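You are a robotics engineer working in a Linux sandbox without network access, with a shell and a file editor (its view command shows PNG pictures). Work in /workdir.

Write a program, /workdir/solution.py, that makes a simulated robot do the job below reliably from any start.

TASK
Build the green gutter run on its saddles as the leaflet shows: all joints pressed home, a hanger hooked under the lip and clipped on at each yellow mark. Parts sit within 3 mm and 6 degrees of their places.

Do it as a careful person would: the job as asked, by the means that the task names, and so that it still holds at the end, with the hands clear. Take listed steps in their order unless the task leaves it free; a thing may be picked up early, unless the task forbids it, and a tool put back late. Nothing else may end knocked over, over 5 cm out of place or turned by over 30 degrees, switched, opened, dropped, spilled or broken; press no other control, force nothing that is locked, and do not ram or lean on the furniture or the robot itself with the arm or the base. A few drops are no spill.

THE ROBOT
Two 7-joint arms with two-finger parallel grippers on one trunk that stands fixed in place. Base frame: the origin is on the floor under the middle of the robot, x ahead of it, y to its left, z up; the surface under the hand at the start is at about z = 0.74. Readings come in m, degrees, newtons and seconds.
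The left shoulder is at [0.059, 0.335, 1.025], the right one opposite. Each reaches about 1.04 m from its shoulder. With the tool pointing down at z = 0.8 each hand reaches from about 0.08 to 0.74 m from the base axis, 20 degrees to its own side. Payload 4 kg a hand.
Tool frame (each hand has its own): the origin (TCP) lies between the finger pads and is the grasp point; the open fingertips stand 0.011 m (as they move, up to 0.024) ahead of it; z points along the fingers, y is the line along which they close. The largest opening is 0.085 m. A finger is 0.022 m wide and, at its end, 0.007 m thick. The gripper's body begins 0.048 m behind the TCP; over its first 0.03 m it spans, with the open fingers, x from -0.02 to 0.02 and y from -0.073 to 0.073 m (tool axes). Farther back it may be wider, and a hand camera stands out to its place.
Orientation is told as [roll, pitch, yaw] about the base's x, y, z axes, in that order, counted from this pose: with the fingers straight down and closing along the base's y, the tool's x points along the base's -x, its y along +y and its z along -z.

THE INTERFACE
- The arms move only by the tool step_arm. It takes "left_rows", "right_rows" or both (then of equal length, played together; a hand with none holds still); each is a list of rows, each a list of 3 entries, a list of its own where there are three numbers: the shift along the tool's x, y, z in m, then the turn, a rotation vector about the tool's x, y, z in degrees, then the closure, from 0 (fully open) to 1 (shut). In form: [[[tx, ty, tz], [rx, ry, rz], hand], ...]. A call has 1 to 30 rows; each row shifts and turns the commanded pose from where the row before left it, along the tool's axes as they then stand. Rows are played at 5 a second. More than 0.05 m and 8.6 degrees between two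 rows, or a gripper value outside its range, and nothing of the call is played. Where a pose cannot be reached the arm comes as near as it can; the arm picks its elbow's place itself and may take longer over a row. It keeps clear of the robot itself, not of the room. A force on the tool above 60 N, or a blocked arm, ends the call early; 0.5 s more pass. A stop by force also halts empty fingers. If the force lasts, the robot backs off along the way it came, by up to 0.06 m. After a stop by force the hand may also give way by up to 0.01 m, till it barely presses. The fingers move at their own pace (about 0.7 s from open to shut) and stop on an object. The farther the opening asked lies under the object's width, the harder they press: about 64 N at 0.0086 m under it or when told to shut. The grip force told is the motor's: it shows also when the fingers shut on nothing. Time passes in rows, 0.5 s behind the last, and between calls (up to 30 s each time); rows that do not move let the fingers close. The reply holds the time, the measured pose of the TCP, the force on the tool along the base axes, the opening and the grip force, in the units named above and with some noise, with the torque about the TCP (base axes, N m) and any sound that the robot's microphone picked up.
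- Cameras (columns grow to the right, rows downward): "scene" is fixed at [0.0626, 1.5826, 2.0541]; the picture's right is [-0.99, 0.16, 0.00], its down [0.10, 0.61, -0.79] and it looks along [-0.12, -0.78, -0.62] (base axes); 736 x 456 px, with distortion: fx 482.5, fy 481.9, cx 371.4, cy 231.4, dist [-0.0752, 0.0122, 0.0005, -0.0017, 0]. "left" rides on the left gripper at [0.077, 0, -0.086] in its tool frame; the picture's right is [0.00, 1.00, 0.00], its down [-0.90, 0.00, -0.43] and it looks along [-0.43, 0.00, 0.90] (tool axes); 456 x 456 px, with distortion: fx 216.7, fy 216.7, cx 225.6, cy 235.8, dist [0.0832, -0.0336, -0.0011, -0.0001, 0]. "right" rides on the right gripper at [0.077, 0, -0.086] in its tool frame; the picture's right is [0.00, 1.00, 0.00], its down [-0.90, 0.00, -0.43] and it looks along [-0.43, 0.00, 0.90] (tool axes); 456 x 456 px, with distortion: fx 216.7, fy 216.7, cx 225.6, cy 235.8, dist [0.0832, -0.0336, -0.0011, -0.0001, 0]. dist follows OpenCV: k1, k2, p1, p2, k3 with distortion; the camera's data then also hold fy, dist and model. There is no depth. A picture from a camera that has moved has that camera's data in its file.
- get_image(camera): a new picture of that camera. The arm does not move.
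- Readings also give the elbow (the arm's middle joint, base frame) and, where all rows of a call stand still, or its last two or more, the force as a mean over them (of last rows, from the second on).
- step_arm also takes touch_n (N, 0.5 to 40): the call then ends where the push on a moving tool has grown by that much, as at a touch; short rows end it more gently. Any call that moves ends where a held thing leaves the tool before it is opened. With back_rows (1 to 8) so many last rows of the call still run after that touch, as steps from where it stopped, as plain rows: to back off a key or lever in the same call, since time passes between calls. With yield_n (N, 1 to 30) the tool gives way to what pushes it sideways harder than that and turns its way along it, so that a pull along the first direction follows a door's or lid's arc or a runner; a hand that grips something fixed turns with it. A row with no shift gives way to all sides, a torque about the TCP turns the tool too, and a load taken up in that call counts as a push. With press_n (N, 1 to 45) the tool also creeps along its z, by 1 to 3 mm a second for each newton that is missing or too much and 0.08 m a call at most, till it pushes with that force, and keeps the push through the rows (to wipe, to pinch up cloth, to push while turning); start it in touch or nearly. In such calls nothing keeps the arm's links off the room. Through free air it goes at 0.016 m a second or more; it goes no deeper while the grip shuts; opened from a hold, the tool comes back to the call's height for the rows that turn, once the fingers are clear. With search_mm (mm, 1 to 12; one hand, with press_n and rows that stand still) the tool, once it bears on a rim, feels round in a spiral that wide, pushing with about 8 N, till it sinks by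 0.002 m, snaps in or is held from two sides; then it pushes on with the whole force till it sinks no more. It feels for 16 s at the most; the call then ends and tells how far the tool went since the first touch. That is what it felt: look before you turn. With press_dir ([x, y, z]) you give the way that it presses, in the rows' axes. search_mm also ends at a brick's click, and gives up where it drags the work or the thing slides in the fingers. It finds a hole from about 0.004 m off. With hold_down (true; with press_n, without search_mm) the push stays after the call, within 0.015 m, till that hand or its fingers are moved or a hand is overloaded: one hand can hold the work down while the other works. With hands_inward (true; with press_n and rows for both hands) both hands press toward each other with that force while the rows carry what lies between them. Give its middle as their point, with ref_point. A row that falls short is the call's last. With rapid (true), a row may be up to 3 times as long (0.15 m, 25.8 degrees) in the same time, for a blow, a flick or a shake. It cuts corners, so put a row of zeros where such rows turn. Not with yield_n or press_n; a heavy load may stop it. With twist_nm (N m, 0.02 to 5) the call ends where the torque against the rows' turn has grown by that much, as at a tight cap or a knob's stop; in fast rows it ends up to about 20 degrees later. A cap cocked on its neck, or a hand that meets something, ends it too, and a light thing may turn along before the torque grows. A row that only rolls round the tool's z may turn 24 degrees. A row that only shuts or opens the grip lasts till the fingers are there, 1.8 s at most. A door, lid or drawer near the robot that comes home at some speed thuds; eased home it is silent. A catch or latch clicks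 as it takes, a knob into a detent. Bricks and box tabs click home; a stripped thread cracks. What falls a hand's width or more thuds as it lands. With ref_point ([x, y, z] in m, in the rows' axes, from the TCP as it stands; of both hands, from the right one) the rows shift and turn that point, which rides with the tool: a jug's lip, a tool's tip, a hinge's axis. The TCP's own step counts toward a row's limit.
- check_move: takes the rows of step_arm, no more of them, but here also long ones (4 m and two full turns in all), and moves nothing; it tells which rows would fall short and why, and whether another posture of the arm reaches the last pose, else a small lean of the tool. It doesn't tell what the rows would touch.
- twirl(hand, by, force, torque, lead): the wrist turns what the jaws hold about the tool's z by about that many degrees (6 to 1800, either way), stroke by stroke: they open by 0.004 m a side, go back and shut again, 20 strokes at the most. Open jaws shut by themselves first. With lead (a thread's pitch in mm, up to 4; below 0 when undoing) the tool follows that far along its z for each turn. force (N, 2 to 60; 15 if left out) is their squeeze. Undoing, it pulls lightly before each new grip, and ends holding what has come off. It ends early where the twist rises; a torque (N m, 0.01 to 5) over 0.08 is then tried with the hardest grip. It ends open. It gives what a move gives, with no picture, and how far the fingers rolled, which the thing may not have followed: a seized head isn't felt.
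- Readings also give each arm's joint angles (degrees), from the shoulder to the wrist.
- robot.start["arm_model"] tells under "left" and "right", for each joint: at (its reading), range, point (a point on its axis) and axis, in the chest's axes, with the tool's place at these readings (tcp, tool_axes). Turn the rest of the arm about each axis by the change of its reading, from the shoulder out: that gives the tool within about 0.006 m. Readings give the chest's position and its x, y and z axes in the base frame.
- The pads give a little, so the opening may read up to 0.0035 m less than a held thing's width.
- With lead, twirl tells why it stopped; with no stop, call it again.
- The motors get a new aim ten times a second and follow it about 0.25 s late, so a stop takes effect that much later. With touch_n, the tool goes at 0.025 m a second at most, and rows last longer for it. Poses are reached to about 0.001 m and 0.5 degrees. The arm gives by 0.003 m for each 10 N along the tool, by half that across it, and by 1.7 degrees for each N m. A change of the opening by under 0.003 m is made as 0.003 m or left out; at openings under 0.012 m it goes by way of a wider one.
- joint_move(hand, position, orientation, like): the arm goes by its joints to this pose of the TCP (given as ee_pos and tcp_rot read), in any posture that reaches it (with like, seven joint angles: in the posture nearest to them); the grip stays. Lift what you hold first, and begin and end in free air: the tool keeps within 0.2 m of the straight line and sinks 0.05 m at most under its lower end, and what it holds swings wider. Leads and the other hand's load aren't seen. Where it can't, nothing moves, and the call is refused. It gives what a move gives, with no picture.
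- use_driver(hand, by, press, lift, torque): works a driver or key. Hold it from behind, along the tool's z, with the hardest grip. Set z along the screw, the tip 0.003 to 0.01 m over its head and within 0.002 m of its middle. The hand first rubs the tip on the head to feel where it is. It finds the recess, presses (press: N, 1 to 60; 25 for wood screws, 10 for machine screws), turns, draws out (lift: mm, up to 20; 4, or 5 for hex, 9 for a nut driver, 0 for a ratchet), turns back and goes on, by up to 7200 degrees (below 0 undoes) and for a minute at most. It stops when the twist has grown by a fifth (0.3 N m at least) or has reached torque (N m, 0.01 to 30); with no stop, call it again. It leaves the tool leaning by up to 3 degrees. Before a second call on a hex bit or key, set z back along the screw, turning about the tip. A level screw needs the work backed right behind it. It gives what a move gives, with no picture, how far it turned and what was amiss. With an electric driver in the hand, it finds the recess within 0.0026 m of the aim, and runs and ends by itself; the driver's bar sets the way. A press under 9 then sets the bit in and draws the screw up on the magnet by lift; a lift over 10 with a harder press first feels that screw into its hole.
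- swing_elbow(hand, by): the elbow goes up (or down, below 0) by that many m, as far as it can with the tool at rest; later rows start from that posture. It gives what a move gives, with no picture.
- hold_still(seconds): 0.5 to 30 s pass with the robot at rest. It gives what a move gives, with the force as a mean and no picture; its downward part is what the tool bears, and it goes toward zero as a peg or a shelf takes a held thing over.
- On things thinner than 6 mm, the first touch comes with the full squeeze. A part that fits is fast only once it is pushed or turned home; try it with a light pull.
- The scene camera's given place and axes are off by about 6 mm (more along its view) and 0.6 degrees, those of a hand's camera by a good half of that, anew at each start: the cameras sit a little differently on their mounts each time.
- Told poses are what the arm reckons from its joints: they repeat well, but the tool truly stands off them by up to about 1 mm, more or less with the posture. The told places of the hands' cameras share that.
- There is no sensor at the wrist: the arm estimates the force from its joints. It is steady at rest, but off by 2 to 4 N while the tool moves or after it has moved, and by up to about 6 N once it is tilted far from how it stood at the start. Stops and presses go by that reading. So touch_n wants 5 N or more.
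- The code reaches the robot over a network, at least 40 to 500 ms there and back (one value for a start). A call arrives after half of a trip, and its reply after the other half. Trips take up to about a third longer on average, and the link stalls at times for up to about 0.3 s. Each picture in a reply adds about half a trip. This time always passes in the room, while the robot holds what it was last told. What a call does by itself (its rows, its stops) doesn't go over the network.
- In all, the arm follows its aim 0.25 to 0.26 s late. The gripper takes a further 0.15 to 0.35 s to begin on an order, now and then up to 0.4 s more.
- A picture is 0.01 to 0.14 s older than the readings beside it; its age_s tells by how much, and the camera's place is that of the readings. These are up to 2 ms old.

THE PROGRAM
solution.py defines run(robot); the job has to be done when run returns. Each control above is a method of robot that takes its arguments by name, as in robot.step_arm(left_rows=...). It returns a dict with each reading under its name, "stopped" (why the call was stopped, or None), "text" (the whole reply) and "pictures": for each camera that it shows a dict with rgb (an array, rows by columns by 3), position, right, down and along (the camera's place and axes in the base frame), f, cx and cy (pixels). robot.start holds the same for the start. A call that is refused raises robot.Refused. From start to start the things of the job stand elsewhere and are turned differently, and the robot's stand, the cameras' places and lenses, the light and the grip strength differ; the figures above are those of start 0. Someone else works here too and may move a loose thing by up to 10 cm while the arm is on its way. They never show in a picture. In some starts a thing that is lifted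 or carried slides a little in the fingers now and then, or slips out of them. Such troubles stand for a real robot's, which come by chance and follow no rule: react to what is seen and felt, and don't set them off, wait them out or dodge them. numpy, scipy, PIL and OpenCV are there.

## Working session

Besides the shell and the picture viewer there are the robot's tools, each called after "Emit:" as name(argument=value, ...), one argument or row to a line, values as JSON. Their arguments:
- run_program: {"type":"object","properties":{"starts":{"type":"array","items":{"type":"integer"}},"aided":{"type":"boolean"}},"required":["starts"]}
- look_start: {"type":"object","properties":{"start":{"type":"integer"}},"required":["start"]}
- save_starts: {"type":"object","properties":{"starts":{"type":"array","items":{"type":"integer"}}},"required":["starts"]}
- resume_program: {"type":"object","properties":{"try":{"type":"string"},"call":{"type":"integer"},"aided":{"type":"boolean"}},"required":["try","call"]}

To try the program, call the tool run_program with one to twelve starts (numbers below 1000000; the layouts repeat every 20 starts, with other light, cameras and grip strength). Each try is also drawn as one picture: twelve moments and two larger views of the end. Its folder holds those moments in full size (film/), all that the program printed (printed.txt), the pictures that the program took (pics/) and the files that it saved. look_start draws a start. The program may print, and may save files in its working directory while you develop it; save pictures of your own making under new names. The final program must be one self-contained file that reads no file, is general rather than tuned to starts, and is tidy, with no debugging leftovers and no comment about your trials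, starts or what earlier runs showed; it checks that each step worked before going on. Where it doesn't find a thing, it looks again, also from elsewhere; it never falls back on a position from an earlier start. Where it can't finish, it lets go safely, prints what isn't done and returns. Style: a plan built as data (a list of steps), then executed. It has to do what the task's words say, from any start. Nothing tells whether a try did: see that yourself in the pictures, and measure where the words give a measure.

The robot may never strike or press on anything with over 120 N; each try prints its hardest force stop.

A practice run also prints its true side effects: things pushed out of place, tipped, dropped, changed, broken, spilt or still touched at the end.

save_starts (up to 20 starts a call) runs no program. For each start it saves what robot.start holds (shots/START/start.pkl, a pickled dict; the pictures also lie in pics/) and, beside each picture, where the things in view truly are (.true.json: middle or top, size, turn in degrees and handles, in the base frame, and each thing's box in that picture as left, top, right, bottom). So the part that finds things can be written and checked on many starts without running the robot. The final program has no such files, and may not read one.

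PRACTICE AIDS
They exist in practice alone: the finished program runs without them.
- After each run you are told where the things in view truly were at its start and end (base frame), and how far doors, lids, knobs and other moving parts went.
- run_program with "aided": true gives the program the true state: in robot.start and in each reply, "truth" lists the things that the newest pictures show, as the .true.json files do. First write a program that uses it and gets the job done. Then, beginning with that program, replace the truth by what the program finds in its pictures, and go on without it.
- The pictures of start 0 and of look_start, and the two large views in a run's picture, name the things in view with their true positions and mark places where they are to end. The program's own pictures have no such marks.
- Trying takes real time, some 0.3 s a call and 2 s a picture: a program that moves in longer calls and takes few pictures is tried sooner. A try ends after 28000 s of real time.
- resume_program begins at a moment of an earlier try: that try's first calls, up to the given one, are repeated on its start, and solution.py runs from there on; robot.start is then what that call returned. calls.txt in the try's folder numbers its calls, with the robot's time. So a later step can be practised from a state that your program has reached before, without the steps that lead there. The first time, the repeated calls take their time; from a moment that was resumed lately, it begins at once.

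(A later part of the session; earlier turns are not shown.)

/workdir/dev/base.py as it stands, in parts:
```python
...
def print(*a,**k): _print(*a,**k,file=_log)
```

```bash
cd /workdir; cat src/g_parts.py; cat src/e_search.py
```

```text
# ---------------------------------------------------------------- the parts and their grips

SEEN = 0.3  # the share of a thing's edges that must agree with a picture
FOUND = 0.36  # the same, where nothing else tells that it is there
GLIMPSED = 0.18  # the same, where the camera's place is known only roughly or little of the thing is in view


@dataclass(eq=False)
class Grip:
    tool: np.ndarray  # the tool's pose in the part's frame
    opening: float  # on the way in
    shut: float = 0.0  # what is asked of the jaws to hold it
    width: float = 2.0  # what they then read

    @cache
    def weakness(self, shape):
        """A cost that grows as the pads cover less of a part, and as the part's weight pulls farther from them."""
        x, y, z = apply(inv(self.tool), shape.cloud).T
        tip = fingertip(self.width)
        covered = (np.abs(x) < 11) & (z < tip) & (z > tip - 38) & (np.abs(np.abs(y) - self.width / 2) < 3)
        lever = np.linalg.norm(apply(inv(self.tool), shape.middle)[[0, 2]])
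        return 400 / max(covered.sum(), 1) + lever / 4


def leaning(lean, yaw=180):
    """Fingers down, with the wrist leaned toward the front of the gutter."""
    return turn("y", -lean) @ down(yaw)


def wall_grips(ys):
    return [Grip(at(62.5, y, 70) @ turn("x", lean) @ down(270), 18) for lean in (0, 15, -15, 30, -30) for y in ys]


def cap_grips(cap):
    """Holds on the plate of a cap that is on the run, in the long gutter's frame."""
    inward = np.sign(cap.shape.middle[1])
    return [Grip(cap.seat @ at(15, inward, z) @ leaning(lean), 20) for z in (78, 84) for lean in (0, 10, 20)]


def pinches(*spots):
    """Grips from all round each spot, given as its place, the axis along which the fingers close, and its width."""
    across = {"x": turn("z", 90), "y": np.eye(4), "z": turn("x", 90)}
    return [Grip(at(*place) @ across[axis] @ turn("y", angle) @ turn("z", side) @ at(z=-ahead),
                 min(width + 15, OPEN), width - 4 if width > 30 else 0, width)
            for ahead in (2, 10, 17, 23, 28) for place, axis, width in spots
            for angle in range(0, 360, 15) for side in (0, 180)]


@dataclass(eq=False)
class Part(Thing):
    name: str
    shape: Shape
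    seat: np.ndarray  # its place in the long gutter's frame
    grips: list  # those with which it is put on the run, the best first
    pinches: list  # those with which it can be turned over or moved aside
    rests: list  # how it may be laid down, the best first, each with the tilt from which it falls into that
    slot: np.ndarray = None  # a cap's place in the board's frame: it stands only there
    T: np.ndarray = None  # unknown until it is found
    last_seen: np.ndarray = None  # its pose before it was lost

    def lose(self):
        self.last_seen, self.T = self.T, None

    def twins(self, step):
        """The poses that are the same as the one it has: a round part's spins, in these steps."""
        return [self.T @ turn("z", spin) for spin in range(0, 360, step if self.shape.is_round else 360)]


def kit():
    """The parts that are to be put on the long gutter."""
    upright, on_back, on_ends = np.eye(4), turn("z", 90) @ turn("y", 90), (turn("x", 90), turn("x", -90))
    joiner = Part("joiner", joiner_shape(), at(y=-161), [Grip(at(-65.3, -13.5, 94.5) @ down(270), 18)],
                  pinches(((66, 0, 70), "x", 2), *(((66, y, 45), "x", 2) for y in (-14, 14, -20, 20)),
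                          *(((22, y, -3), "z", 2) for y in (-14, 14)),
                          ((60, 0, 45), "y", 59), ((22, 0, 3), "y", 59), ((-40, 0, 40), "y", 59)),
                  [(upright, 25), (on_back, 25), *((end, 15) for end in on_ends)])
    short = Part("short gutter", gutter_shape(SHORT), at(y=-257), wall_grips((0, -30, 30)),
                 pinches(*(((62.5, y, 70), "x", 2) for y in (0, -60, 60)),
                         *(((62.5, y, 45), "x", 2) for y in (-78, 78)), *(((22, y, 0), "z", 2) for y in (-78, 78))),
                 [(upright, 30), (on_back, 30), *((end, 5) for end in on_ends)])
    hangers = [Part("hanger", hanger_shape(), None,
                    [Grip(at(x, 0, 29) @ leaning(lean), opening, width=22)
                     for opening in (40, 32) for x in (5, 12, -2) for lean in (15, 10, 20, 25, 30, 5)],
                    pinches(((15, 0, 18), "y", 22), ((-35, 0, 10), "y", 22), ((50, 0, 15), "y", 22),
                            *(((60, y, 20), "x", 5) for y in (-5, 5)), *(((-60, y, 15), "x", 5) for y in (-5, 5)),
                            *(((-25, y, 2), "z", 2) for y in (-4, 4))),
                    [(upright, 20), *((side, 30) for side in on_ends)]) for _ in range(3)]
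    outlet = Part("outlet", outlet_shape(), at(*HOLE, -27.5),
                  [Grip(at(z=41) @ leaning(lean), 72, 50, 57) for lean in (10, 0, 20)],
                  pinches(((0, 0, 30), "y", 57), ((0, 0, 12), "y", 46), ((0, 12, 16.5), "z", 33)),
                  [(upright, 30), (on_back, 30)])
    strainer = Part("strainer", strainer_shape(), at(*HOLE, -15.5),
                    [Grip(at(z=z) @ leaning(lean), 72, 48, 54) for z in (48, 60) for lean in (10, 0, 20)],
                    pinches(((0, 0, 40), "y", 55), ((0, 0, 38), "z", 75)), [(upright, 10), (on_back, 50)])
    caps = [Part(name, cap_shape(-out), at(y=seat), [Grip(at(17, -out, 70) @ leaning(0), 20)],
                 pinches(*(((66, -9 * out, z), "x", 2) for z in (45, 70)),
                         ((15, -out, 70), "y", 2), ((-66, -7 * out, 75), "z", 26)),
                 [(upright, 0), (turn("x", -90 * out), 75)], at(2, slot, -31.8))
            for name, out, seat, slot in (("left cap", 1, 162.2, 274), ("right cap", -1, -354, -473))]
    return [joiner, short, *hangers, outlet, strainer, *caps]


def spun_like(T, other):
    """A round part's pose, spun about its axis to face the same way as the other pose."""
    x = inv(T)[:3, :3] @ other[:3, 0]
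    return T @ turn("z", np.degrees(np.arctan2(x[1], x[0])))


# ---------------------------------------------------------------- searching

KINDS = ((WIRE,), (GREEN,), (GREY,), (METAL, WIRE, WHITE), (BLACK, HAND))  # stuffs that look alike
KIND = np.array([next((k for k, kind in enumerate(KINDS) if stuff in kind), -1) for stuff in range(len(TONE))])


def climb(scores, turns, places, reach, rng):
    """Lets each of many poses take the best of some random steps of this reach. Returns them with their scores."""
    parent = np.repeat(np.arange(len(places)), 16)
    steps = rng.normal(size=(len(parent), 6)) * reach
    steps[::16] = 0
    turns, places = Rot.from_rotvec(steps[:, 3:]) * turns[parent], places[parent] + steps[:, :3]
    score = scores(turns, places).reshape(-1, 16)
    best = score.argmax(axis=1) + 16 * np.arange(len(score))
    return turns[best], places[best], score.max(axis=1)


def coarse_rays(view):
    """Unit rays through every third pixel of a view, and the size of their grid."""
    uv = np.stack(np.meshgrid(*(np.arange(1, size, 3) for size in view.rgb.shape[1::-1])), -1)
    return unit(view.rays(uv)), uv.shape[:2]


class Search:
    """A box of cells, each with how much the views agree that it holds each kind of stuff.

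    What the known things hide or account for is left out."""

    def __init__(self, views, known, low, high, cell=3.5):
        self.views, self.known, self.low, self.cell = views, list(known), low, cell
        axes = (np.arange(a, b, cell, np.float32) for a, b in zip(low, high))
        cells = np.stack(np.meshgrid(*axes, indexing="ij"), -1)
        total, count = np.zeros((*cells.shape[:3], len(KINDS)), np.float32), np.zeros(cells.shape[:3], np.float32)
        for view in views:
            eye, (rays, grid) = view.T[:3, 3], coarse_rays(view)
            stuff, depth, _ = (a.reshape(grid) for a in cast(eye, 100 * rays, [*known, *view.near]))
            unlike = np.sum(((view.tones[:, :, None] - TONE) / SPREAD) ** 2, axis=-1)
            odds = (1 + unlike / 5) ** -4 / SPREAD.prod(axis=1)
            like = np.stack([odds[..., kind].sum(axis=-1) / odds.sum(axis=-1) for kind in KINDS], -1)
            like[..., KIND[WIRE]] = (view.mesh / 0.07 - 0.35).clip(0, 1)
            told = cv2.dilate(np.float32(np.dstack([np.isin(stuff, kind) for kind in KINDS])), np.ones((3, 3)))
            like = np.float32(like * (1 - cv2.resize(told, view.blue.shape[::-1])))
            for k, slab in enumerate(cells):
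                uv = view.pixels(slab)
                free = sample(100 * depth.clip(0, 20), uv / 3)
                seen = view.shows(uv) & (np.linalg.norm(slab - eye, axis=-1) < 6 + free)
                total[k] += seen[..., None] * sample(like, uv)
                count[k] += seen
        mean = np.ascontiguousarray(np.moveaxis(total, -1, 0) / np.maximum(count, min(len(views), 2)))
        field = [level - 0.8 * cv2.GaussianBlur(level, (0, 0), 15 / cell) for level in mean ** 1.5]
        self.field = np.pad(field, ((0, 0), (1, 1), (1, 1), (1, 1)), constant_values=-0.1)

    def guesses(self, shape, level=None, rest=np.eye(4), count=8):
        """The likeliest poses of a shape: in this rest on this level, or with no level, turned any way."""
        rng, field, resting = np.random.default_rng(0), self.field, level is not None
        picked = rng.permutation(len(shape.cloud))[:400]
        cloud = np.float32(shape.cloud[picked] - shape.middle)
        normals, kinds = shape.normals[shape.cloud_face[picked]], KIND[shape.stuff[shape.cloud_face[picked]]]

        def scores(turns, places, n=400):
            matrices, places = np.float32(turns.as_matrix()), np.float32((places - self.low) / self.cell + 1.5)
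            out = []
            for part in np.array_split(np.arange(len(places)), len(places) // 2000 + 1):
                cells = (matrices[part] @ (cloud[:n].T / self.cell) + places[part, :, None]).astype(int)
                upper = np.where(matrices[part, 2] @ normals[:n].T > 0.2, kinds[:n, 0], kinds[:n, 1])
                index = np.ravel_multi_index((upper, *cells.swapaxes(0, 1)), field.shape, mode="clip")
                out.append(field.take(index).mean(axis=1))
            return np.concatenate(out)

        n = 150000 if resting else 600000
        odds = field[np.bincount(kinds[:, 1]).argmax()].clip(0).ravel().astype(float) ** 2 + 1e-12
        spots = np.column_stack(np.unravel_index(rng.choice(len(odds), n, p=odds / odds.sum()), field.shape[1:]))
        turns = Rot.from_euler("z", rng.uniform(0, 7, (n, 1))) if resting else Rot.from_quat(rng.normal(size=(n, 4)))
        turns = turns * Rot.from_matrix(rest[:3, :3])
        places = self.low + (spots - 1) * self.cell - turns.apply(cloud[rng.integers(len(cloud), size=n)])
        if resting:
            places[:, 2] = level - apply(rest, shape.cloud - shape.middle)[:, 2].min()
        best = np.argsort(-scores(turns, places, 80))[:300]
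        turns, places = turns[best], places[best]
        for size in (10, 7, 5, 4, 3, 2, 1.5, 1):
            reach = size * (vec(1, 1, 0, 0, 0, 0.015) if resting else vec(1, 1, 1, 0.03, 0.03, 0.03))
            turns, places, score = climb(scores, turns, places, reach, rng)
        found = []
        for k in np.argsort(-score):
            for spin in (0, 180):
                guess = pose(places[k], turns[k].as_matrix()) @ inv(rest) @ turn("z", spin) @ rest @ at(*-shape.middle)
                if len(found) < count and all(shape.gap(guess, other) > 15 for other in found):
                    found.append(guess)
        return found

    def find(self, things, level=None, hunches=()):
        """Puts the first thing, and the others at the same pose, where they agree best with the views."""
        slack, reaches = (vec(12, 12, 12, 30, 30, 30), (15, 12)) if level is None else (vec(6, 6, 0.1, 0.5, 0.5, 8), ())
        guesses = *hunches, *self.guesses(things[0].shape, level)
        starts = [[guess] * len(things) for guess in guesses if guess is not None]
        return best_fit(things, starts, self.views, self.known, slack, reaches=(*reaches, 9, 5, 3, 2), doubt=6)

    def fit_wires(self, cage):
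        """Turns a cage, whose middle is roughly known, any way till its wires run along the lines in the views.

        Returns whether they then do."""
        rng, (ends, is_ring), fields = np.random.default_rng(0), cage_wires(), []
        middles = np.array([cage.middle, *(apply(T, cage.shape.middle) for T in self.guesses(cage.shape))])
        middle = np.median(middles[np.linalg.norm(middles - cage.middle, axis=1) < 60], axis=0)
        for view in self.views:
            eye, (rays, grid) = view.T[:3, 3], coarse_rays(view)
            far = np.linalg.norm(middle - eye)
            clear = cast(eye, far * rays, [*self.known, *view.near])[1].reshape(grid) > 0.93
            xx, xy, yy = (cv2.Sobel(cv2.GaussianBlur(view.blue, (0, 0), 0.8), -1, 2 - k, k) / 4 for k in range(3))
            grain = -cv2.GaussianBlur(edge_field(view), (0, 0), 1.3)  # unlike the rings, the bars are too fine to see
            weight = cv2.resize(np.float32(clear), view.blue.shape[::-1])[..., None] * np.float32(far / view.lens[0, 0])
            fields.append(np.dstack([grain, grain + 3 * np.dstack([xx - yy, 2 * xy])]) * weight)

        def scores(turns, places):
            points, total = (ends - cage.shape.middle)[:, None] @ turns.inv().as_matrix() + places[:, None], 0
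            for view, field in zip(self.views, fields):
                start, end = view.pixels(points)
                way, lines = (end - start) @ (1, 1j), sample(field, start)
                lines = np.where(is_ring[:, None], lines[..., 2:], lines[..., :2]) @ (1, -1j)
                total += np.mean(view.shows(start) * (lines * way ** 2).real / (np.abs(way) + 1e-6), axis=1)
            return total

        turns, places = Rot.from_quat(rng.normal(size=(300, 4))), np.tile(middle, (300, 1))
        for size in (5, 4, 3, 2.5, 2, 2, 1.5, 1, 1, 0.7, 0.5, 0.3):
            turns, places, score = climb(scores, turns, places, size * vec(1, 1, 1, 0.04, 0.04, 0.04), rng)
            Search.all = score, turns, places  # DEV
            best = np.argsort(-score)[:int(0.7 * len(score))]
            turns, places = turns[best], places[best]
        cage.T = pose(places[0], turns[0].as_matrix()) @ at(*-cage.shape.middle)
        return score.max() > 0.03 * len(self.views)

    def strike_out(self, thing):
        """Takes a thing that has been found out of the search."""
        self.known.append(thing)
        cells = np.unique(((apply(thing.T, thing.shape.cloud) - self.low) / self.cell + 1.5).astype(int), axis=0)
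        for step in np.ndindex(5, 5, 5):
            x, y, z = (cells + step - 2).clip(0, np.array(self.field.shape[1:]) - 1).T
            self.field[:, x, y, z] = self.field[:, x, y, z].clip(None, 0)
```

```bash
cd /workdir; cat > solution.py <<'E'
import numpy as np
def run(robot):
    s=robot.start
    for k in ('left_ee_pos','left_tcp_rot','left_wrist_force','left_gripper_width','right_ee_pos','right_tcp_rot','right_wrist_force'): print(k,s.get(k))
    for cam in ('left','right','scene'):
        r=robot.get_image(camera=cam)
        for u in r.get('truth') or []:
            if 'cap' in u['name'] or 'gutter' in u['name']: print(cam,{k:v for k,v in u.items() if k not in('box','handles','size')})
    r=robot.hold_still(seconds=0.5); print(r['text'][:700])
E
```

```text
(no output)
```

Emit:
resume_program(
  try="124_start530",
  call=447,
  aided=true,
)

```text
start 530: the program ran to its end; ended at 984 s after 4 calls; force stops 0; side effects: run left is still touched; run short is still touched; picture: runs/125_start530/film.png
truly, at the start (base frame, m): long green gutter middle [0.521, 0.1, 0.833], turned -90.0 degrees; hidden hanger middle [0.357, 0.09, 0.773], turned -90.0 degrees; hidden hanger middle [0.357, 0.015, 0.773], turned -90.0 degrees; hidden hanger middle [0.337, -0.061, 0.773], turned -113.0 degrees; wire leaf strainer middle [0.502, 0.423, 0.789], turned -177.0 degrees; green slip joiner middle [0.357, -0.156, 0.799], turned 0.0 degrees; short green gutter middle [0.357, -0.33, 0.797], turned 0.0 degrees; green left-hand end cap middle [0.522, 0.367, 0.8], turned -180.0 degrees; green right-hand end cap middle [0.522, -0.365, 0.8], turned 0.0 degrees; drop outlet middle [0.34, 0.226, 0.768], turned 133.0 degrees; clip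 middle [0.42, 0.09, 0.774], turned to -6.0 degrees (shut -6.0, open 25.0); clip middle [0.396, -0.085, 0.774], turned to -6.0 degrees (shut -6.0, open 25.0); gutter kit board middle [0.45, 0.0, 0.768], turned -90.0 degrees; gutter leaflet middle [0.858, 0.217, 0.873], turned -109.0 degrees
truly, at the end (base frame, m): long green gutter middle [0.522, 0.093, 0.833], turned -90.0 degrees; hidden hanger middle [0.525, 0.018, 0.871], turned -90.0 degrees; hidden hanger middle [0.524, 0.208, 0.87], turned -90.0 degrees; hidden hanger middle [0.525, -0.172, 0.87], turned -90.0 degrees; wire leaf strainer middle [0.544, 0.113, 0.81], turned -97.0 degrees; green slip joiner middle [0.523, -0.069, 0.831], turned 0.0 degrees; short green gutter middle [0.523, -0.165, 0.833], turned 0.0 degrees; green left-hand end cap middle [0.529, 0.259, 0.832], turned 179.0 degrees; green right-hand end cap middle [0.522, -0.366, 0.8], turned 0.0 degrees; drop outlet middle [0.543, 0.113, 0.777], turned 119.0 degrees; clip middle [0.588, 0.208, 0.871], turned to -3.8 degrees (shut -6.0, open 25.0); orange crew t-shirt middle [0.783, -0.303, 0.784], its own corners (two of the hem, then the upper outer ends) [[0.877, -0.295, 0.743], [0.773, -0.322, 0.742], [0.864, -0.174, 0.752], [0.852, -0.362, 0.741]], the middle of its top edge [0.673, -0.271, 0.744], 12% lying open; gutter kit board middle [0.45, 0.0, 0.768], turned -90.0 degrees; gutter leaflet middle [0.858, 0.217, 0.873], turned -109.0 degrees; folded crew t-shirt middle [0.666, -0.609, 0.749], turned -91.0 degrees; folded crew t-shirt middle [0.649, -0.614, 0.769], turned -89.0 degrees
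truly, parts that move: clip turns from -6 (shut) to 25 (open) degrees: -6 at the start, -6 to -6 on the way, -6 at the end; clip turns from -6 (shut) to 25 (open) degrees: -6 at the start, -6 to -6 on the way, -6 at the end; clip turns from -6 (shut) to 25 (open) degrees: -6 at the start, -6 to -3.8 on the way, -3.8 at the end; clip turns from -6 (shut) to 25 (open) degrees: -6 at the start, -6 to -6 on the way, -6 at the end; clip turns from -6 (shut) to 25 (open) degrees: -6 at the start, -6 to -6 on the way, -6 at the end; clip turns from -6 (shut) to 25 (open) degrees: -6 at the start, -6 to -6 on the way, -6 at the end; clip turns from -6 (shut) to 25 (open) degrees: -6 at the start, -6 to -6 on the way, -6 at the end; clip turns from -6 (shut) to 25 (open) degrees: -6 at the start, -6 to -6 on the way, -6 at the end
366, 0.8], 'yaw': 0.0, 'tilt': 90, 'foot_top_z': [0.752, 0.847]}
left {'name': 'gutter kit board', 'centre': [0.45, 0.0, 0.768], 'yaw': -90.0, 'tilt': 0, 'foot_top_z': [0.74, 0.797]}
left {'name': 'gutter leaflet', 'centre': [0.858, 0.217, 0.873], 'yaw': -109.0, 'tilt': 0, 'foot_top_z': [0.74, 1.005]}
right {'name': 'long green gutter', 'centre': [0.522, 0.093, 0.833], 'yaw': -90.0, 'tilt': 0, 'foot_top_z': [0.788, 0.878]}
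right {'name': 'short green gutter', 'centre': [0.523, -0.165, 0.833], 'yaw': 0.0, 'tilt': 90, 'foot_top_z': [0.788, 0.878]}
right {'name': 'green left-hand end cap', 'centre': [0.529, 0.259, 0.832], 'yaw': 179.0, 'tilt': 89, 'foot_top_z': [0.784, 0.88]}
right {'name': 'green right-hand end cap', 'centre': [0.522, -0.366, 0.8], 'yaw': 0.0, 'tilt': 90, 'foot_top_z': [0.752, 0.847]}
right {'name': 'gutter kit board', 'centre': [0.45, 0.0, 0.768], 'yaw': -90.0, 'tilt': 0, 'foot_top_z': [0.74, 0.797]}
right {'name': 'gutter leaflet', 'centre': [0.858, 0.217, 0.873], 'yaw': -109.0, 'tilt': 0, 'foot_top_z': [0.74, 1.005]}
scene {'name': 'long green gutter', 'centre': [0.522, 0.093, 0.833], 'yaw': -90.0, 'tilt': 0, 'foot_top_z': [0.788, 0.878]}
scene {'name': 'short green gutter', 'centre': [0.523, -0.165, 0.833], 'yaw': 0.0, 'tilt': 90, 'foot_top_z': [0.788, 0.878]}
scene {'name': 'green left-hand end cap', 'centre': [0.529, 0.259, 0.832], 'yaw': 179.0, 'tilt': 89, 'foot_top_z': [0.784, 0.88]}
scene {'name': 'green right-hand end cap', 'centre': [0.522, -0.366, 0.8], 'yaw': 0.0, 'tilt': 90, 'foot_top_z': [0.752, 0.847]}
scene {'name': 'gutter kit board', 'centre': [0.45, 0.0, 0.768], 'yaw': -90.0, 'tilt': 0, 'foot_top_z': [0.74, 0.797]}
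scene {'name': 'gutter leaflet', 'centre': [0.858, 0.217, 0.873], 'yaw': -109.0, 'tilt': 0, 'foot_top_z': [0.74, 1.005]}
clock: 983.8
left_ee_pos: [0.5482, 0.2643, 0.8572]
left_tcp_rot: [-0.7, -0.7, 179.4]
left_wrist_force: [1.4, 9.4, -1.9]
left_mean force: [1.44, 9.38, -1.77]
left_torque: [-0.24, 0.18, -0.48]
left_gripper_width: 0.0027
left_grasp_force: 57.0
left_joint angles: [41.8, 48.2, 59.7, 93.4, -44.0, 65.7, 29.7]
left_elbow: [0.302, 0.125, 1.301]
right_ee_pos: [0.5351, -0.274, 0.7817]
right_tcp_rot: [0.1, -0.2, 90.3]
right_wrist_force: [0.0, -4.4, -1.1]
right_mean force: [0.02, -4.39, -1.09]
right_torque: [-0.15, 0.0, 0.31]
right_gripper_width: 0.0851
right_grasp_force: 0.1
right_joint angles: [-12.8, 46.9, -30.9, 98.4, 32.4, 44.0, -123.6]
right_elbow: [0.356, -0.4042, 1.315]
chest position: [-0.0003,
```

```bash
cd /workdir; ./build.sh; cat build.sh; cat dev/lg.sh dev/sum.sh; cat dev/lib.py
```

```text
#!/bin/bash
cd /workdir
if [ "$1" = final ]; then cat src/[a-y]_*.py | grep -v "# DEV" > solution.py
else (cat src/[a-y]_*.py; echo "STEPS_LOGGED='survey find_board read_marks centre_run take seek squeeze press_down relay nudge recover put_down free_up hold inspect set_down'.split()"; cat dev/hooks.py; [ -n "$1" ] && cat $1) > solution.py; fi
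python3 -m py_compile solution.py
#!/bin/bash
# lg.sh RUN_start from to : compact log by call number
f=$(ls -d /workdir/runs/$1*|head -1)/log.txt
awk -v a=$2 -v b=$3 '/^#/{n=substr($1,2)+0} n>=a&&n<=b' $f | grep -v " look " | sed -E 's/\[ +/[/g; s/ +/ /g; s/ \]/]/g; s/long gutter/run/' | cut -c1-${4:-200}
#!/bin/bash
# sum.sh RUN : the steps, troubles and searches of a run
for d in /workdir/runs/$1*; do echo "## $(basename $d)"; awk '/^#/{n=$1} /^(FORCED|!!!|--- (seek|relay|recover|put_down|free_up)|===)|^ +best/{print n, $0}' $d/log.txt | sed -E 's/\[ +/[/g; s/ +/ /g; s/ real [0-9]+//; s/n[0-9]+ \[[^]]*\]//' | grep -v "best.* cap" | cut -c1-${2:-130}; done
import glob,pickle,time,sys,os
os.chdir('/workdir')
for _f in sorted(glob.glob('/workdir/src/[a-y]_*.py')): exec(compile(open(_f).read(),_f,'exec'),globals())
np.set_printoptions(suppress=True,precision=2,linewidth=170)
def truth(T,name): return [t for t in T if name in t['name']]
def tile(ims,cols,out='/workdir/pics/m.png'):
    h=max(i.shape[0] for i in ims);w=max(i.shape[1] for i in ims);rows=(len(ims)+cols-1)//cols
    M=np.zeros((h*rows,w*cols,3),np.uint8)
    for k,i in enumerate(ims): M[k//cols*h:k//cols*h+i.shape[0],k%cols*w:k%cols*w+i.shape[1]]=i
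    cv2.imwrite(out,M)
import functools
hand_shape=functools.lru_cache(None)(hand_shape)
def shapes(): return dict(long=gutter_shape(LONG,HOLE),short=gutter_shape(SHORT),joiner=joiner_shape(),lcap=cap_shape(-1),rcap=cap_shape(1),hanger=hanger_shape(),outlet=outlet_shape(),strainer=strainer_shape(),board=board_shape())
def true_things(T,S):
    out=[]
    for t in T:
        n=t['name']; c=np.array(t['centre'])*1000; yaw=t.get('yaw',0)
        if 'long' in n: out.append(Thing('long',S['long'],pose(c)@turn('z',yaw+90)@at(0,0,-45)))
        elif 'short' in n: out.append(Thing('short',S['short'],pose(c)@turn('z',yaw)@at(0,0,-45)))
        elif 'joiner' in n: out.append(Thing('joiner',S['joiner'],pose(c)@turn('z',yaw)@at(0,0,-43)))
        elif 'left-hand' in n: out.append(Thing('lcap',S['lcap'],pose(c)@at(0,7,-43)))
        elif 'right-hand' in n: out.append(Thing('rcap',S['rcap'],pose(c)@at(0,-7,-43)))
        elif 'hanger' in n: out.append(Thing('hanger',S['hanger'],pose(c)@turn('z',yaw+90)@at(0,0,-21)))
        elif 'outlet' in n: out.append(Thing('outlet',S['outlet'],pose(c)@at(0,0,-16.5)))
        elif 'strainer' in n: out.append(Thing('strainer',S['strainer'],pose(c)@at(0,0,-37.5)))
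    return out
def handthings(hands): return [Thing('hand',hand_shape(round(w)),pose(p,R)) for p,R,w in hands]
def load_survey(f,S):
    d=pickle.load(open(f,'rb')); G=d['G']; cf=f.replace('.pkl','_cal.pkl')
    cams=pickle.load(open(cf,'rb')) if os.path.exists(cf) else {}
    views=[]; out={}
    for side in ('left','right'):
        cam=Camera(); vs=[View(v['pic'],cam,handthings(v['hands'])) for v in d['views'] if v['side']==side]
        if side in cams: cam.error,z=cams[side]
        else:
            xs,ys=np.meshgrid(np.arange(-245,105.),np.arange(-545,345.),indexing='ij'); grid=np.stack([xs+G[0],ys+G[1],0*xs],-1)
            z=calibrate(cam,vs[1:],grid,752.)
        out[side]=(cam.error,z); cam.level=z
        for i,v in enumerate(vs): v.side=side; v.tag=f'{side[0]}{i}'
        views+=vs
    pickle.dump(out,open(cf,'wb'))
    T=list(d['start'])
    for v in d['views']:
        for t in v['truth'] or []:
            if not any(t['name']==u['name'] and t['centre']==u['centre'] for u in T): T.append(t)
    th=true_things(T,S); th.append(Thing('board',S['board'],at(round(G[0]/10)*10,G[1],788)))
    return views,th,G
PAL=np.array([(60,140,200),(0,160,0),(130,110,110),(255,200,200),(255,0,255),(255,255,255),(0,0,0),(0,255,255),(0,0,160),(70,70,70)],np.uint8)
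def render(view,things,step=1):
    u,v=np.meshgrid(np.arange(0,456,step),np.arange(0,456,step)); rays=view.rays(np.stack([u,v],-1))*100
    st=np.concatenate([cast(view.T[:3,3],r,things+view.near)[0] for r in np.array_split(rays,20)])
    return st.reshape(u.shape)
def overlay(view,things,s=2,box=None,match=False,only=None,gain=1.0,edges=()):
    x0,y0,x1,y1=box or (0,0,456,456)
    im=cv2.resize((255*(view.rgb[y0:y1,x0:x1,::-1]/255)**(1/gain)).astype(np.uint8),None,fx=s,fy=s,interpolation=cv2.INTER_CUBIC)
    def dot(uv,c,r=1):
        for p in uv: cv2.circle(im,tuple(np.round(((p-(x0,y0)+0.5)*s-0.5)*8).astype(int)),int(r*8),c,-1,cv2.LINE_AA,3)
    for t in things:
        if only and t.name not in only: continue
        o=Outline(view,t,[x for x in things if x is not t])
        if not len(o.points): continue
        p=view.pixels(o.points)
        if match:
            uv,c=o.match(np.eye(4),2); ok=(c>0.4)&(np.linalg.norm(uv-p,axis=1)<1); dot(p[ok],(0,255,255),0.6); dot(p[~ok],(0,0,255),0.6)
        else: dot(p,(0,0,255),0.6)
    for t in edges: dot(view.pixels(apply(t.T,t.shape.edge)).clip(-50,500),(255,255,0),0.5)
    cv2.putText(im,getattr(view,'tag',''),(4,16),0,0.55,(0,255,255),1)
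    return im
def load_close(f,views,side=None):
    d=pickle.load(open(f,'rb')); p=np.array(d['pic']['position'])*1000
    r=d.get('read',{})
    if side is None:
        side=min(('left','right'),key=lambda s:np.linalg.norm(np.array(r[s+'_ee_pos'])*1000-p)) if 'left_ee_pos' in r else None
    v=View(d['pic'],next(v.camera for v in views if v.side==(side or 'left'))); v.side=side; v.tag=f.split('/')[-1][:-4]; v.truth=d.get('truth')
    E=np.eye(4); E[:3,:3]=np.array([[0,1,0],[-0.9026,0,-0.4305],[-0.4305,0,0.9026]]).T; E[:3,3]=(77,0,-86)
    v.tool=v.told@inv(E); v.near=[Thing('hand',hand_shape(85),v.tool)]
    return v
def around(view,t,pad=12):
    uv=view.pixels(apply(t.T,t.shape.cloud)); a=(uv.min(0)-pad).clip(0,456).astype(int); b=(uv.max(0)+pad).clip(0,456).astype(int); return (a[0],a[1],b[0],b[1])
def zoom(view,th,t,size=600,**k):
    b=around(view,t); s=size/max(b[2]-b[0],b[3]-b[1]); return overlay(view,th,s,b,**k)
SIDE4=dict(h_s0='left',h_s1='left',h_top='left',j_top='right',j_y90='right',j_y90b='right',l_end='right',l_end2='left',l_top='left',lc_top='left',o_s1='left',o_s2='left',rc_in='right',rc_in2='right',rc_out='right',rc_top='right',s_end0='right',s_end1='right',sad_top='right',w_s='left',w_top='left')

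# ---- v-files of runs
_SH={}
def SH():
    if not _SH:
        s=shapes(); _SH.update({'board':s['board'],'long gutter':s['long'],'short gutter':s['short'],'joiner':s['joiner'],'hanger':s['hanger'],'outlet':s['outlet'],'strainer':s['strainer'],'left cap':s['lcap'],'right cap':s['rcap']})
    return _SH
def loadv(run,n):
    f=glob.glob(f'/workdir/runs/{run}*/v{n:03d}.pkl')[0]; d=pickle.load(open(f,'rb')); pic=dict(d['pic']); pic['rgb']=cv2.imdecode(pic['rgb'],1)
    cam=Camera(); cam.error=d['error']; cam.wood=d['wood']
    v=View(pic,cam,[Thing('hand',hand_shape(round(w)),T) for T,w in d['hands']]); v.side=d['side']; v.tag=f'{run}.{n}'; v.truth=d['truth']
    k=0 if v.side=='left' else 1; v.tool=d['hands'][k][0]; v.width=d['hands'][k][1]
    th=[Thing(nm,SH()[nm],T) for nm,T in d['things']]; v.load=None if d['load'][k] is None else th[d['load'][k]]; v.run=[th[i] for i in d['run']]
    return v,th
def tr(v,t):
    N={'long gutter':'long','short gutter':'short','left cap':'left-hand','right cap':'right-hand'}
    c=[u for u in v.truth or [] if N.get(t.name,t.name) in u['name']]
    return min(c,key=lambda u:np.linalg.norm(np.array(u['centre'])*1000-t.middle)) if c else None
```

Emit:
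run_program(
  starts=[530],
  aided=true,
)

```text
start 530: the program ran to its end; ended at 2182 s after 1096 calls; force stops 0; side effects: none; picture: runs/126_start530/film.png
truly, at the start (base frame, m): long green gutter middle [0.521, 0.1, 0.833], turned -90.0 degrees; hidden hanger middle [0.357, 0.09, 0.773], turned -90.0 degrees; hidden hanger middle [0.357, 0.015, 0.773], turned -90.0 degrees; hidden hanger middle [0.337, -0.061, 0.773], turned -113.0 degrees; wire leaf strainer middle [0.502, 0.423, 0.789], turned -177.0 degrees; green slip joiner middle [0.357, -0.156, 0.799], turned 0.0 degrees; short green gutter middle [0.357, -0.33, 0.797], turned 0.0 degrees; green left-hand end cap middle [0.522, 0.367, 0.8], turned -180.0 degrees; green right-hand end cap middle [0.522, -0.365, 0.8], turned 0.0 degrees; drop outlet middle [0.34, 0.226, 0.768], turned 133.0 degrees; clip middle [0.42, 0.09, 0.774], turned to -6.0 degrees (shut -6.0, open 25.0); clip middle [0.396, -0.085, 0.774], turned to -6.0 degrees (shut -6.0, open 25.0); gutter kit board middle [0.45, 0.0, 0.768], turned -90.0 degrees; gutter leaflet middle [0.858, 0.217, 0.873], turned -109.0 degrees
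truly, at the end (base frame, m): long green gutter middle [0.521, 0.1, 0.833], turned -90.0 degrees; hidden hanger middle [0.524, 0.215, 0.871], turned -90.0 degrees; hidden hanger middle [0.524, 0.026, 0.871], turned -90.0 degrees; hidden hanger middle [0.523, -0.162, 0.87], turned -90.0 degrees; wire leaf strainer middle [0.544, 0.121, 0.81], turned -14.0 degrees; green slip joiner middle [0.521, -0.061, 0.831], turned 0.0 degrees; short green gutter middle [0.52, -0.157, 0.833], turned 0.0 degrees; green left-hand end cap middle [0.522, 0.255, 0.831], turned 180.0 degrees; green right-hand end cap middle [0.52, -0.248, 0.831], turned 0.0 degrees; drop outlet middle [0.543, 0.12, 0.777], turned 113.0 degrees; clip middle [0.588, 0.215, 0.872], turned to -3.9 degrees (shut -6.0, open 25.0); clip middle [0.587, -0.163, 0.871], turned to -1.6 degrees (shut -6.0, open 25.0); clip middle [0.587, 0.026, 0.872], turned to -3.9 degrees (shut -6.0, open 25.0); gutter kit board middle [0.45, 0.0, 0.768], turned -90.0 degrees; orange crew t-shirt middle [0.783, -0.303, 0.784], its own corners (two of the hem, then the upper outer ends) [[0.877, -0.295, 0.743], [0.773, -0.322, 0.742], [0.864, -0.174, 0.752], [0.852, -0.362, 0.741]], the middle of its top edge [0.673, -0.271, 0.744], 12% lying open; gutter leaflet middle [0.858, 0.217, 0.873], turned -109.0 degrees
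truly, parts that move: clip turns from -6 (shut) to 25 (open) degrees: -6 at the start, -6 to -6 on the way, -6 at the end; clip turns from -6 (shut) to 25 (open) degrees: -6 at the start, -6 to -6 on the way, -6 at the end; clip turns from -6 (shut) to 25 (open) degrees: -6 at the start, -6 to 2.3 on the way, -1.6 at the end; clip turns from -6 (shut) to 25 (open) degrees: -6 at the start, -6 to -6 on the way, -6 at the end; clip turns from -6 (shut) to 25 (open) degrees: -6 at the start, -6 to -6 on the way, -6 at the end; clip turns from -6 (shut) to 25 (open) degrees: -6 at the start, -6 to -6 on the way, -6 at the end; clip turns from -6 (shut) to 25 (open) degrees: -6 at the start, -6 to -6 on the way, -6 at the end; clip turns from -6 (shut) to 25 (open) degrees: -6 at the start, -6 to -6 on the way, -6 at the end
press the joiner onto the long gutter: the joiner is not in sight
set the strainer into the outlet: the strainer is not seen in the hand as it was gripped
set the strainer into the outlet: the left arm finds no way to its working posture
set the strainer into the outlet: the strainer has slipped out of the hand
press on the left cap: the left cap is not seen in the hand
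see that each hanger sits at its mark: a hanger is not seen at its mark
set the run in its place on the saddles: the run does not come to lie in its place
the gutter run is built
```

```bash
cd /workdir; grep -n "^===\|!!!\|^marks" runs/126_start530/log.txt | cut -c1-220; dev/lg.sh 126_start530 0 60 170 | grep -v "^#" | head -70
```

```text
1:=== find the board and the parts (state 0)
49:marks [-74.5 115.4] level 750.8862673412201 [array([-1.1,  2.7, -3.5,  0. , -0. ,  0. ]), array([-2.4, -2.1, -2.7, -0. , -0. ,  0. ])]
50:=== press the joiner onto the long gutter (state 29)
99:!!! seek Trouble the joiner is not in sight
100:!!! take Trouble the joiner is not in sight
101:!!! put_joiner Trouble the joiner is not in sight
114:=== press the joiner onto the long gutter (state 69)
189:=== press the short gutter into the joiner (state 126)
282:=== find the yellow marks (state 197)
287:marks [-266.9  -74.5  115.4] level 750.8863853603815 [array([-1.1,  2.7, -3.5,  0. , -0. ,  0. ]), array([-2.4, -2.1, -2.7, -0. , -0. ,  0. ])]
288:=== hook and clip on hanger 1 (state 199)
352:=== hook and clip on hanger 2 (state 243)
417:=== hook and clip on hanger 3 (state 288)
476:=== press the outlet into its hole (state 329)
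531:=== set the strainer into the outlet (state 368)
550:!!! put_strainer Trouble the strainer is not seen in the hand as it was gripped
572:=== set the strainer into the outlet (state 396)
741:!!! set_down Trouble the left arm finds no way to its working posture
742:!!! relay Trouble the left arm finds no way to its working posture
743:!!! free_up Trouble the left arm finds no way to its working posture
744:!!! take Trouble the left arm finds no way to its working posture
745:!!! put_strainer Trouble the left arm finds no way to its working posture
749:!!! recover Trouble the strainer has slipped out of the hand
765:=== set the strainer into the outlet (state 549)
875:=== press on the left cap (state 631)
960:!!! put_cap Trouble the left cap is not seen in the hand
986:=== press on the left cap (state 722)
1040:=== press on the right cap (state 764)
1080:=== see that each hanger sits at its mark (state 795)
1158:=== see that each hanger sits at its mark (state 842)
1232:=== set the run in its place on the saddles (state 890)
1385:!!! centre_run Trouble the run does not come to lie in its place
1402:=== set the run in its place on the saddles (state 1008)
=== find the board and the parts (state 0)
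--- survey [] real 1
--- find_board [] real 1
 best 0.37 n3206 [0.37, 0.07, 0.36, 0.05, 0.37, 0.07, 0.37, 0.07] run [521.6 95.1 832.7] [1.3 -0.6 0.2] err[0.6 -4.9 -0.3] y-90.0 t0
 fit 0.44 n3445 run [1.2 -0.1 43.6] [0. 0. -0.1] moved[-0.9 3.9 0.] err[0.2 -0.1 -1.4] y-90.0 t0
 fit 0.40 n2105 board [-72.1 -100. -20.6] [0. 0. -0.4] moved[-1.8 0.1 -0.] 
 fit 0.55 n1324 run [1.8 -0.4 43.6] [0. 0. -0.] moved[0.7 -0.4 0.] err[0.8 -0.4 -1.4] y-90.0 t0
 fit 0.49 n279 left cap [3. 266.9 10.6] [-2.1 -0.1 -0.] moved[0.1 0.2 0.6] err[1. -0.1 -1.4] y-180.0 t92
 fit 0.54 n220 right cap [0.8 -465. 9.5] [-3.9 0.6 0.1] moved[2.6 1.2 -0.5] err[-1.2 -0. -2.5] y0.0 t90
 best 0.26 n892 [0.16, 0.26, 0.26, 0.14, 0.14, 0.26, 0.26, 0.14] joiner [-162.3 -257.9 10.] [0.2 0.1 -2.4] err[0.7 -1.9 -1.] y0.0 t90
 best 0.29 n848 [0.29, 0.05, 0.29, 0.07, 0.03, 0.01, 0.29, 0.09] short gutter [-157.5 -427.2 7.6] [-0.2 -0.3 0.2] err[5.5 2.8 -1.4] y0.0 t90
 best 0.42 n65 [0.42, 0.14, 0.42, 0.12, 0.39, 0.16, 0.07, 0.06] hanger [-162.3 -86. -17.] [-0.1 -0.1 0.1] err[0.7 -1. -2.] y-90.0 t1
 best 0.42 n64 [0.42, 0.11, 0.39, 0.16, 0.07, 0.06, 0.06, 0.07] hanger [-162. -10.5 -16.9] [0.1 0. 0.] err[1. -0.5 -1.9] y-90.0 t1
 best 0.39 n194 [0.39, 0.16, 0.07, 0.06, 0.08, 0.07, 0.1, 0.13] hanger [-181.3 -162. -16.9] [-0. -0. -22.4] err[1.7 -1. -1.9] y-113.0 t1
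 best 0.66 n30 [0.66, 0.09, 0.13] outlet [-179.9 125.9 -20.6] [-0.1 0.1 -56.9] err[0.1 -0.1 -0.6] y133.0 t0
 best 0.65 n269 [0.65] strainer [-17.2 323.4 0.6] [0. 0. -30.8] err[0.8 0.4 -0.4] y-177.0 t0
--- inspect [] real 107
 fit 0.56 n1013 board [-70.3 -99.8 -20.6] [0. 0. -0.1] moved[1.7 0.2 0.] 
 fit 0.69 n979 run [1.7 -0.4 43.6] [0. 0. 0.2] moved[-1.4 0. 0.] err[0.7 -0.4 -1.4] y-90.0 t0
marks [-74.5 115.4] level 750.8862673412201 [array([-1.1, 2.7, -3.5, 0. , -0. , 0.]), array([-2.4, -2.1, -2.7, -0. , -0. , 0.])]
=== press the joiner onto the run (state 29)
--- put_joiner ['joiner'] real 135
--- take [] real 135
--- seek ['joiner'] real 135
 fit 0.83 n584 run [1.9 -0.8 43.6] [0. 0. 0.2] moved[0.2 -0.4 0.] err[0.9 -0.8 -1.4] y-90.0 t0
 best 0.02 n378 [0.02, 0.01, 0.0, 0.0, 0.01, 0.0, 0.01, 0.01] joiner [76.4 192.3 10.] [0. 0. 91.6] err[239.4 448.3 -1.] y0.0 t90
 best 0.06 n401 [0.01, 0.0, 0.06, 0.02, 0.01, 0.01, 0.01, 0.01, 0.03, 0.01, 0.03, 0.03, 0.02, 0.0] joiner [18.9 192.3 -7.2] [86.6 1.6 90.5] moved[-57.6 -0. -17.2] err[181
 fit 0.75 n1129 run [1.3 -0. 43.6] [0. 0. -0.1] moved[-0.6 0.7 0.] err[0.3 -0. -1.4] y-90.0 t0
 best 0.02 n426 [0.01, 0.01, 0.02, 0.01, 0.01, 0.02, 0.02, 0.01] joiner [-126. -87.9 10.] [0. 0. -103.] err[37. 168.1 -1.] y0.0 t90
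 best 0.04 n440 [0.03, 0.02, 0.03, 0.02, 0.01, 0.04, 0.03, 0.02, 0.01, 0.01, 0.03, 0.03, 0.01, 0.02] joiner [-106.3 -130.2 18.4] [-129.1 17.1 66.5] moved[19.6 -42.3 8.4] 
 fit 0.34 n713 run [1.3 -0.8 43.6] [0. 0. -0.1] moved[0. -0.8 -0.] err[0.3 -0.8 -1.4] y-90.0 t0
 best 0.31 n649 [0.13, 0.28, 0.27, 0.13, 0.14, 0.24, 0.13, 0.31] joiner [-160.5 -255.7 10.] [0.2 0.1 -0.3] err[2.5 0.3 -1.] y0.0 t90
 best 0.27 n541 [0.2, 0.08, 0.1, 0.13, 0.13, 0.09, 0.2, 0.27, 0.2, 0.09, 0.2, 0.27, 0.18, 0.27] joiner [-156.6 -255.6 8.1] [-0.4 -67.3 -179.9] moved[3.8 0.1 -1.9] err[6.4
```

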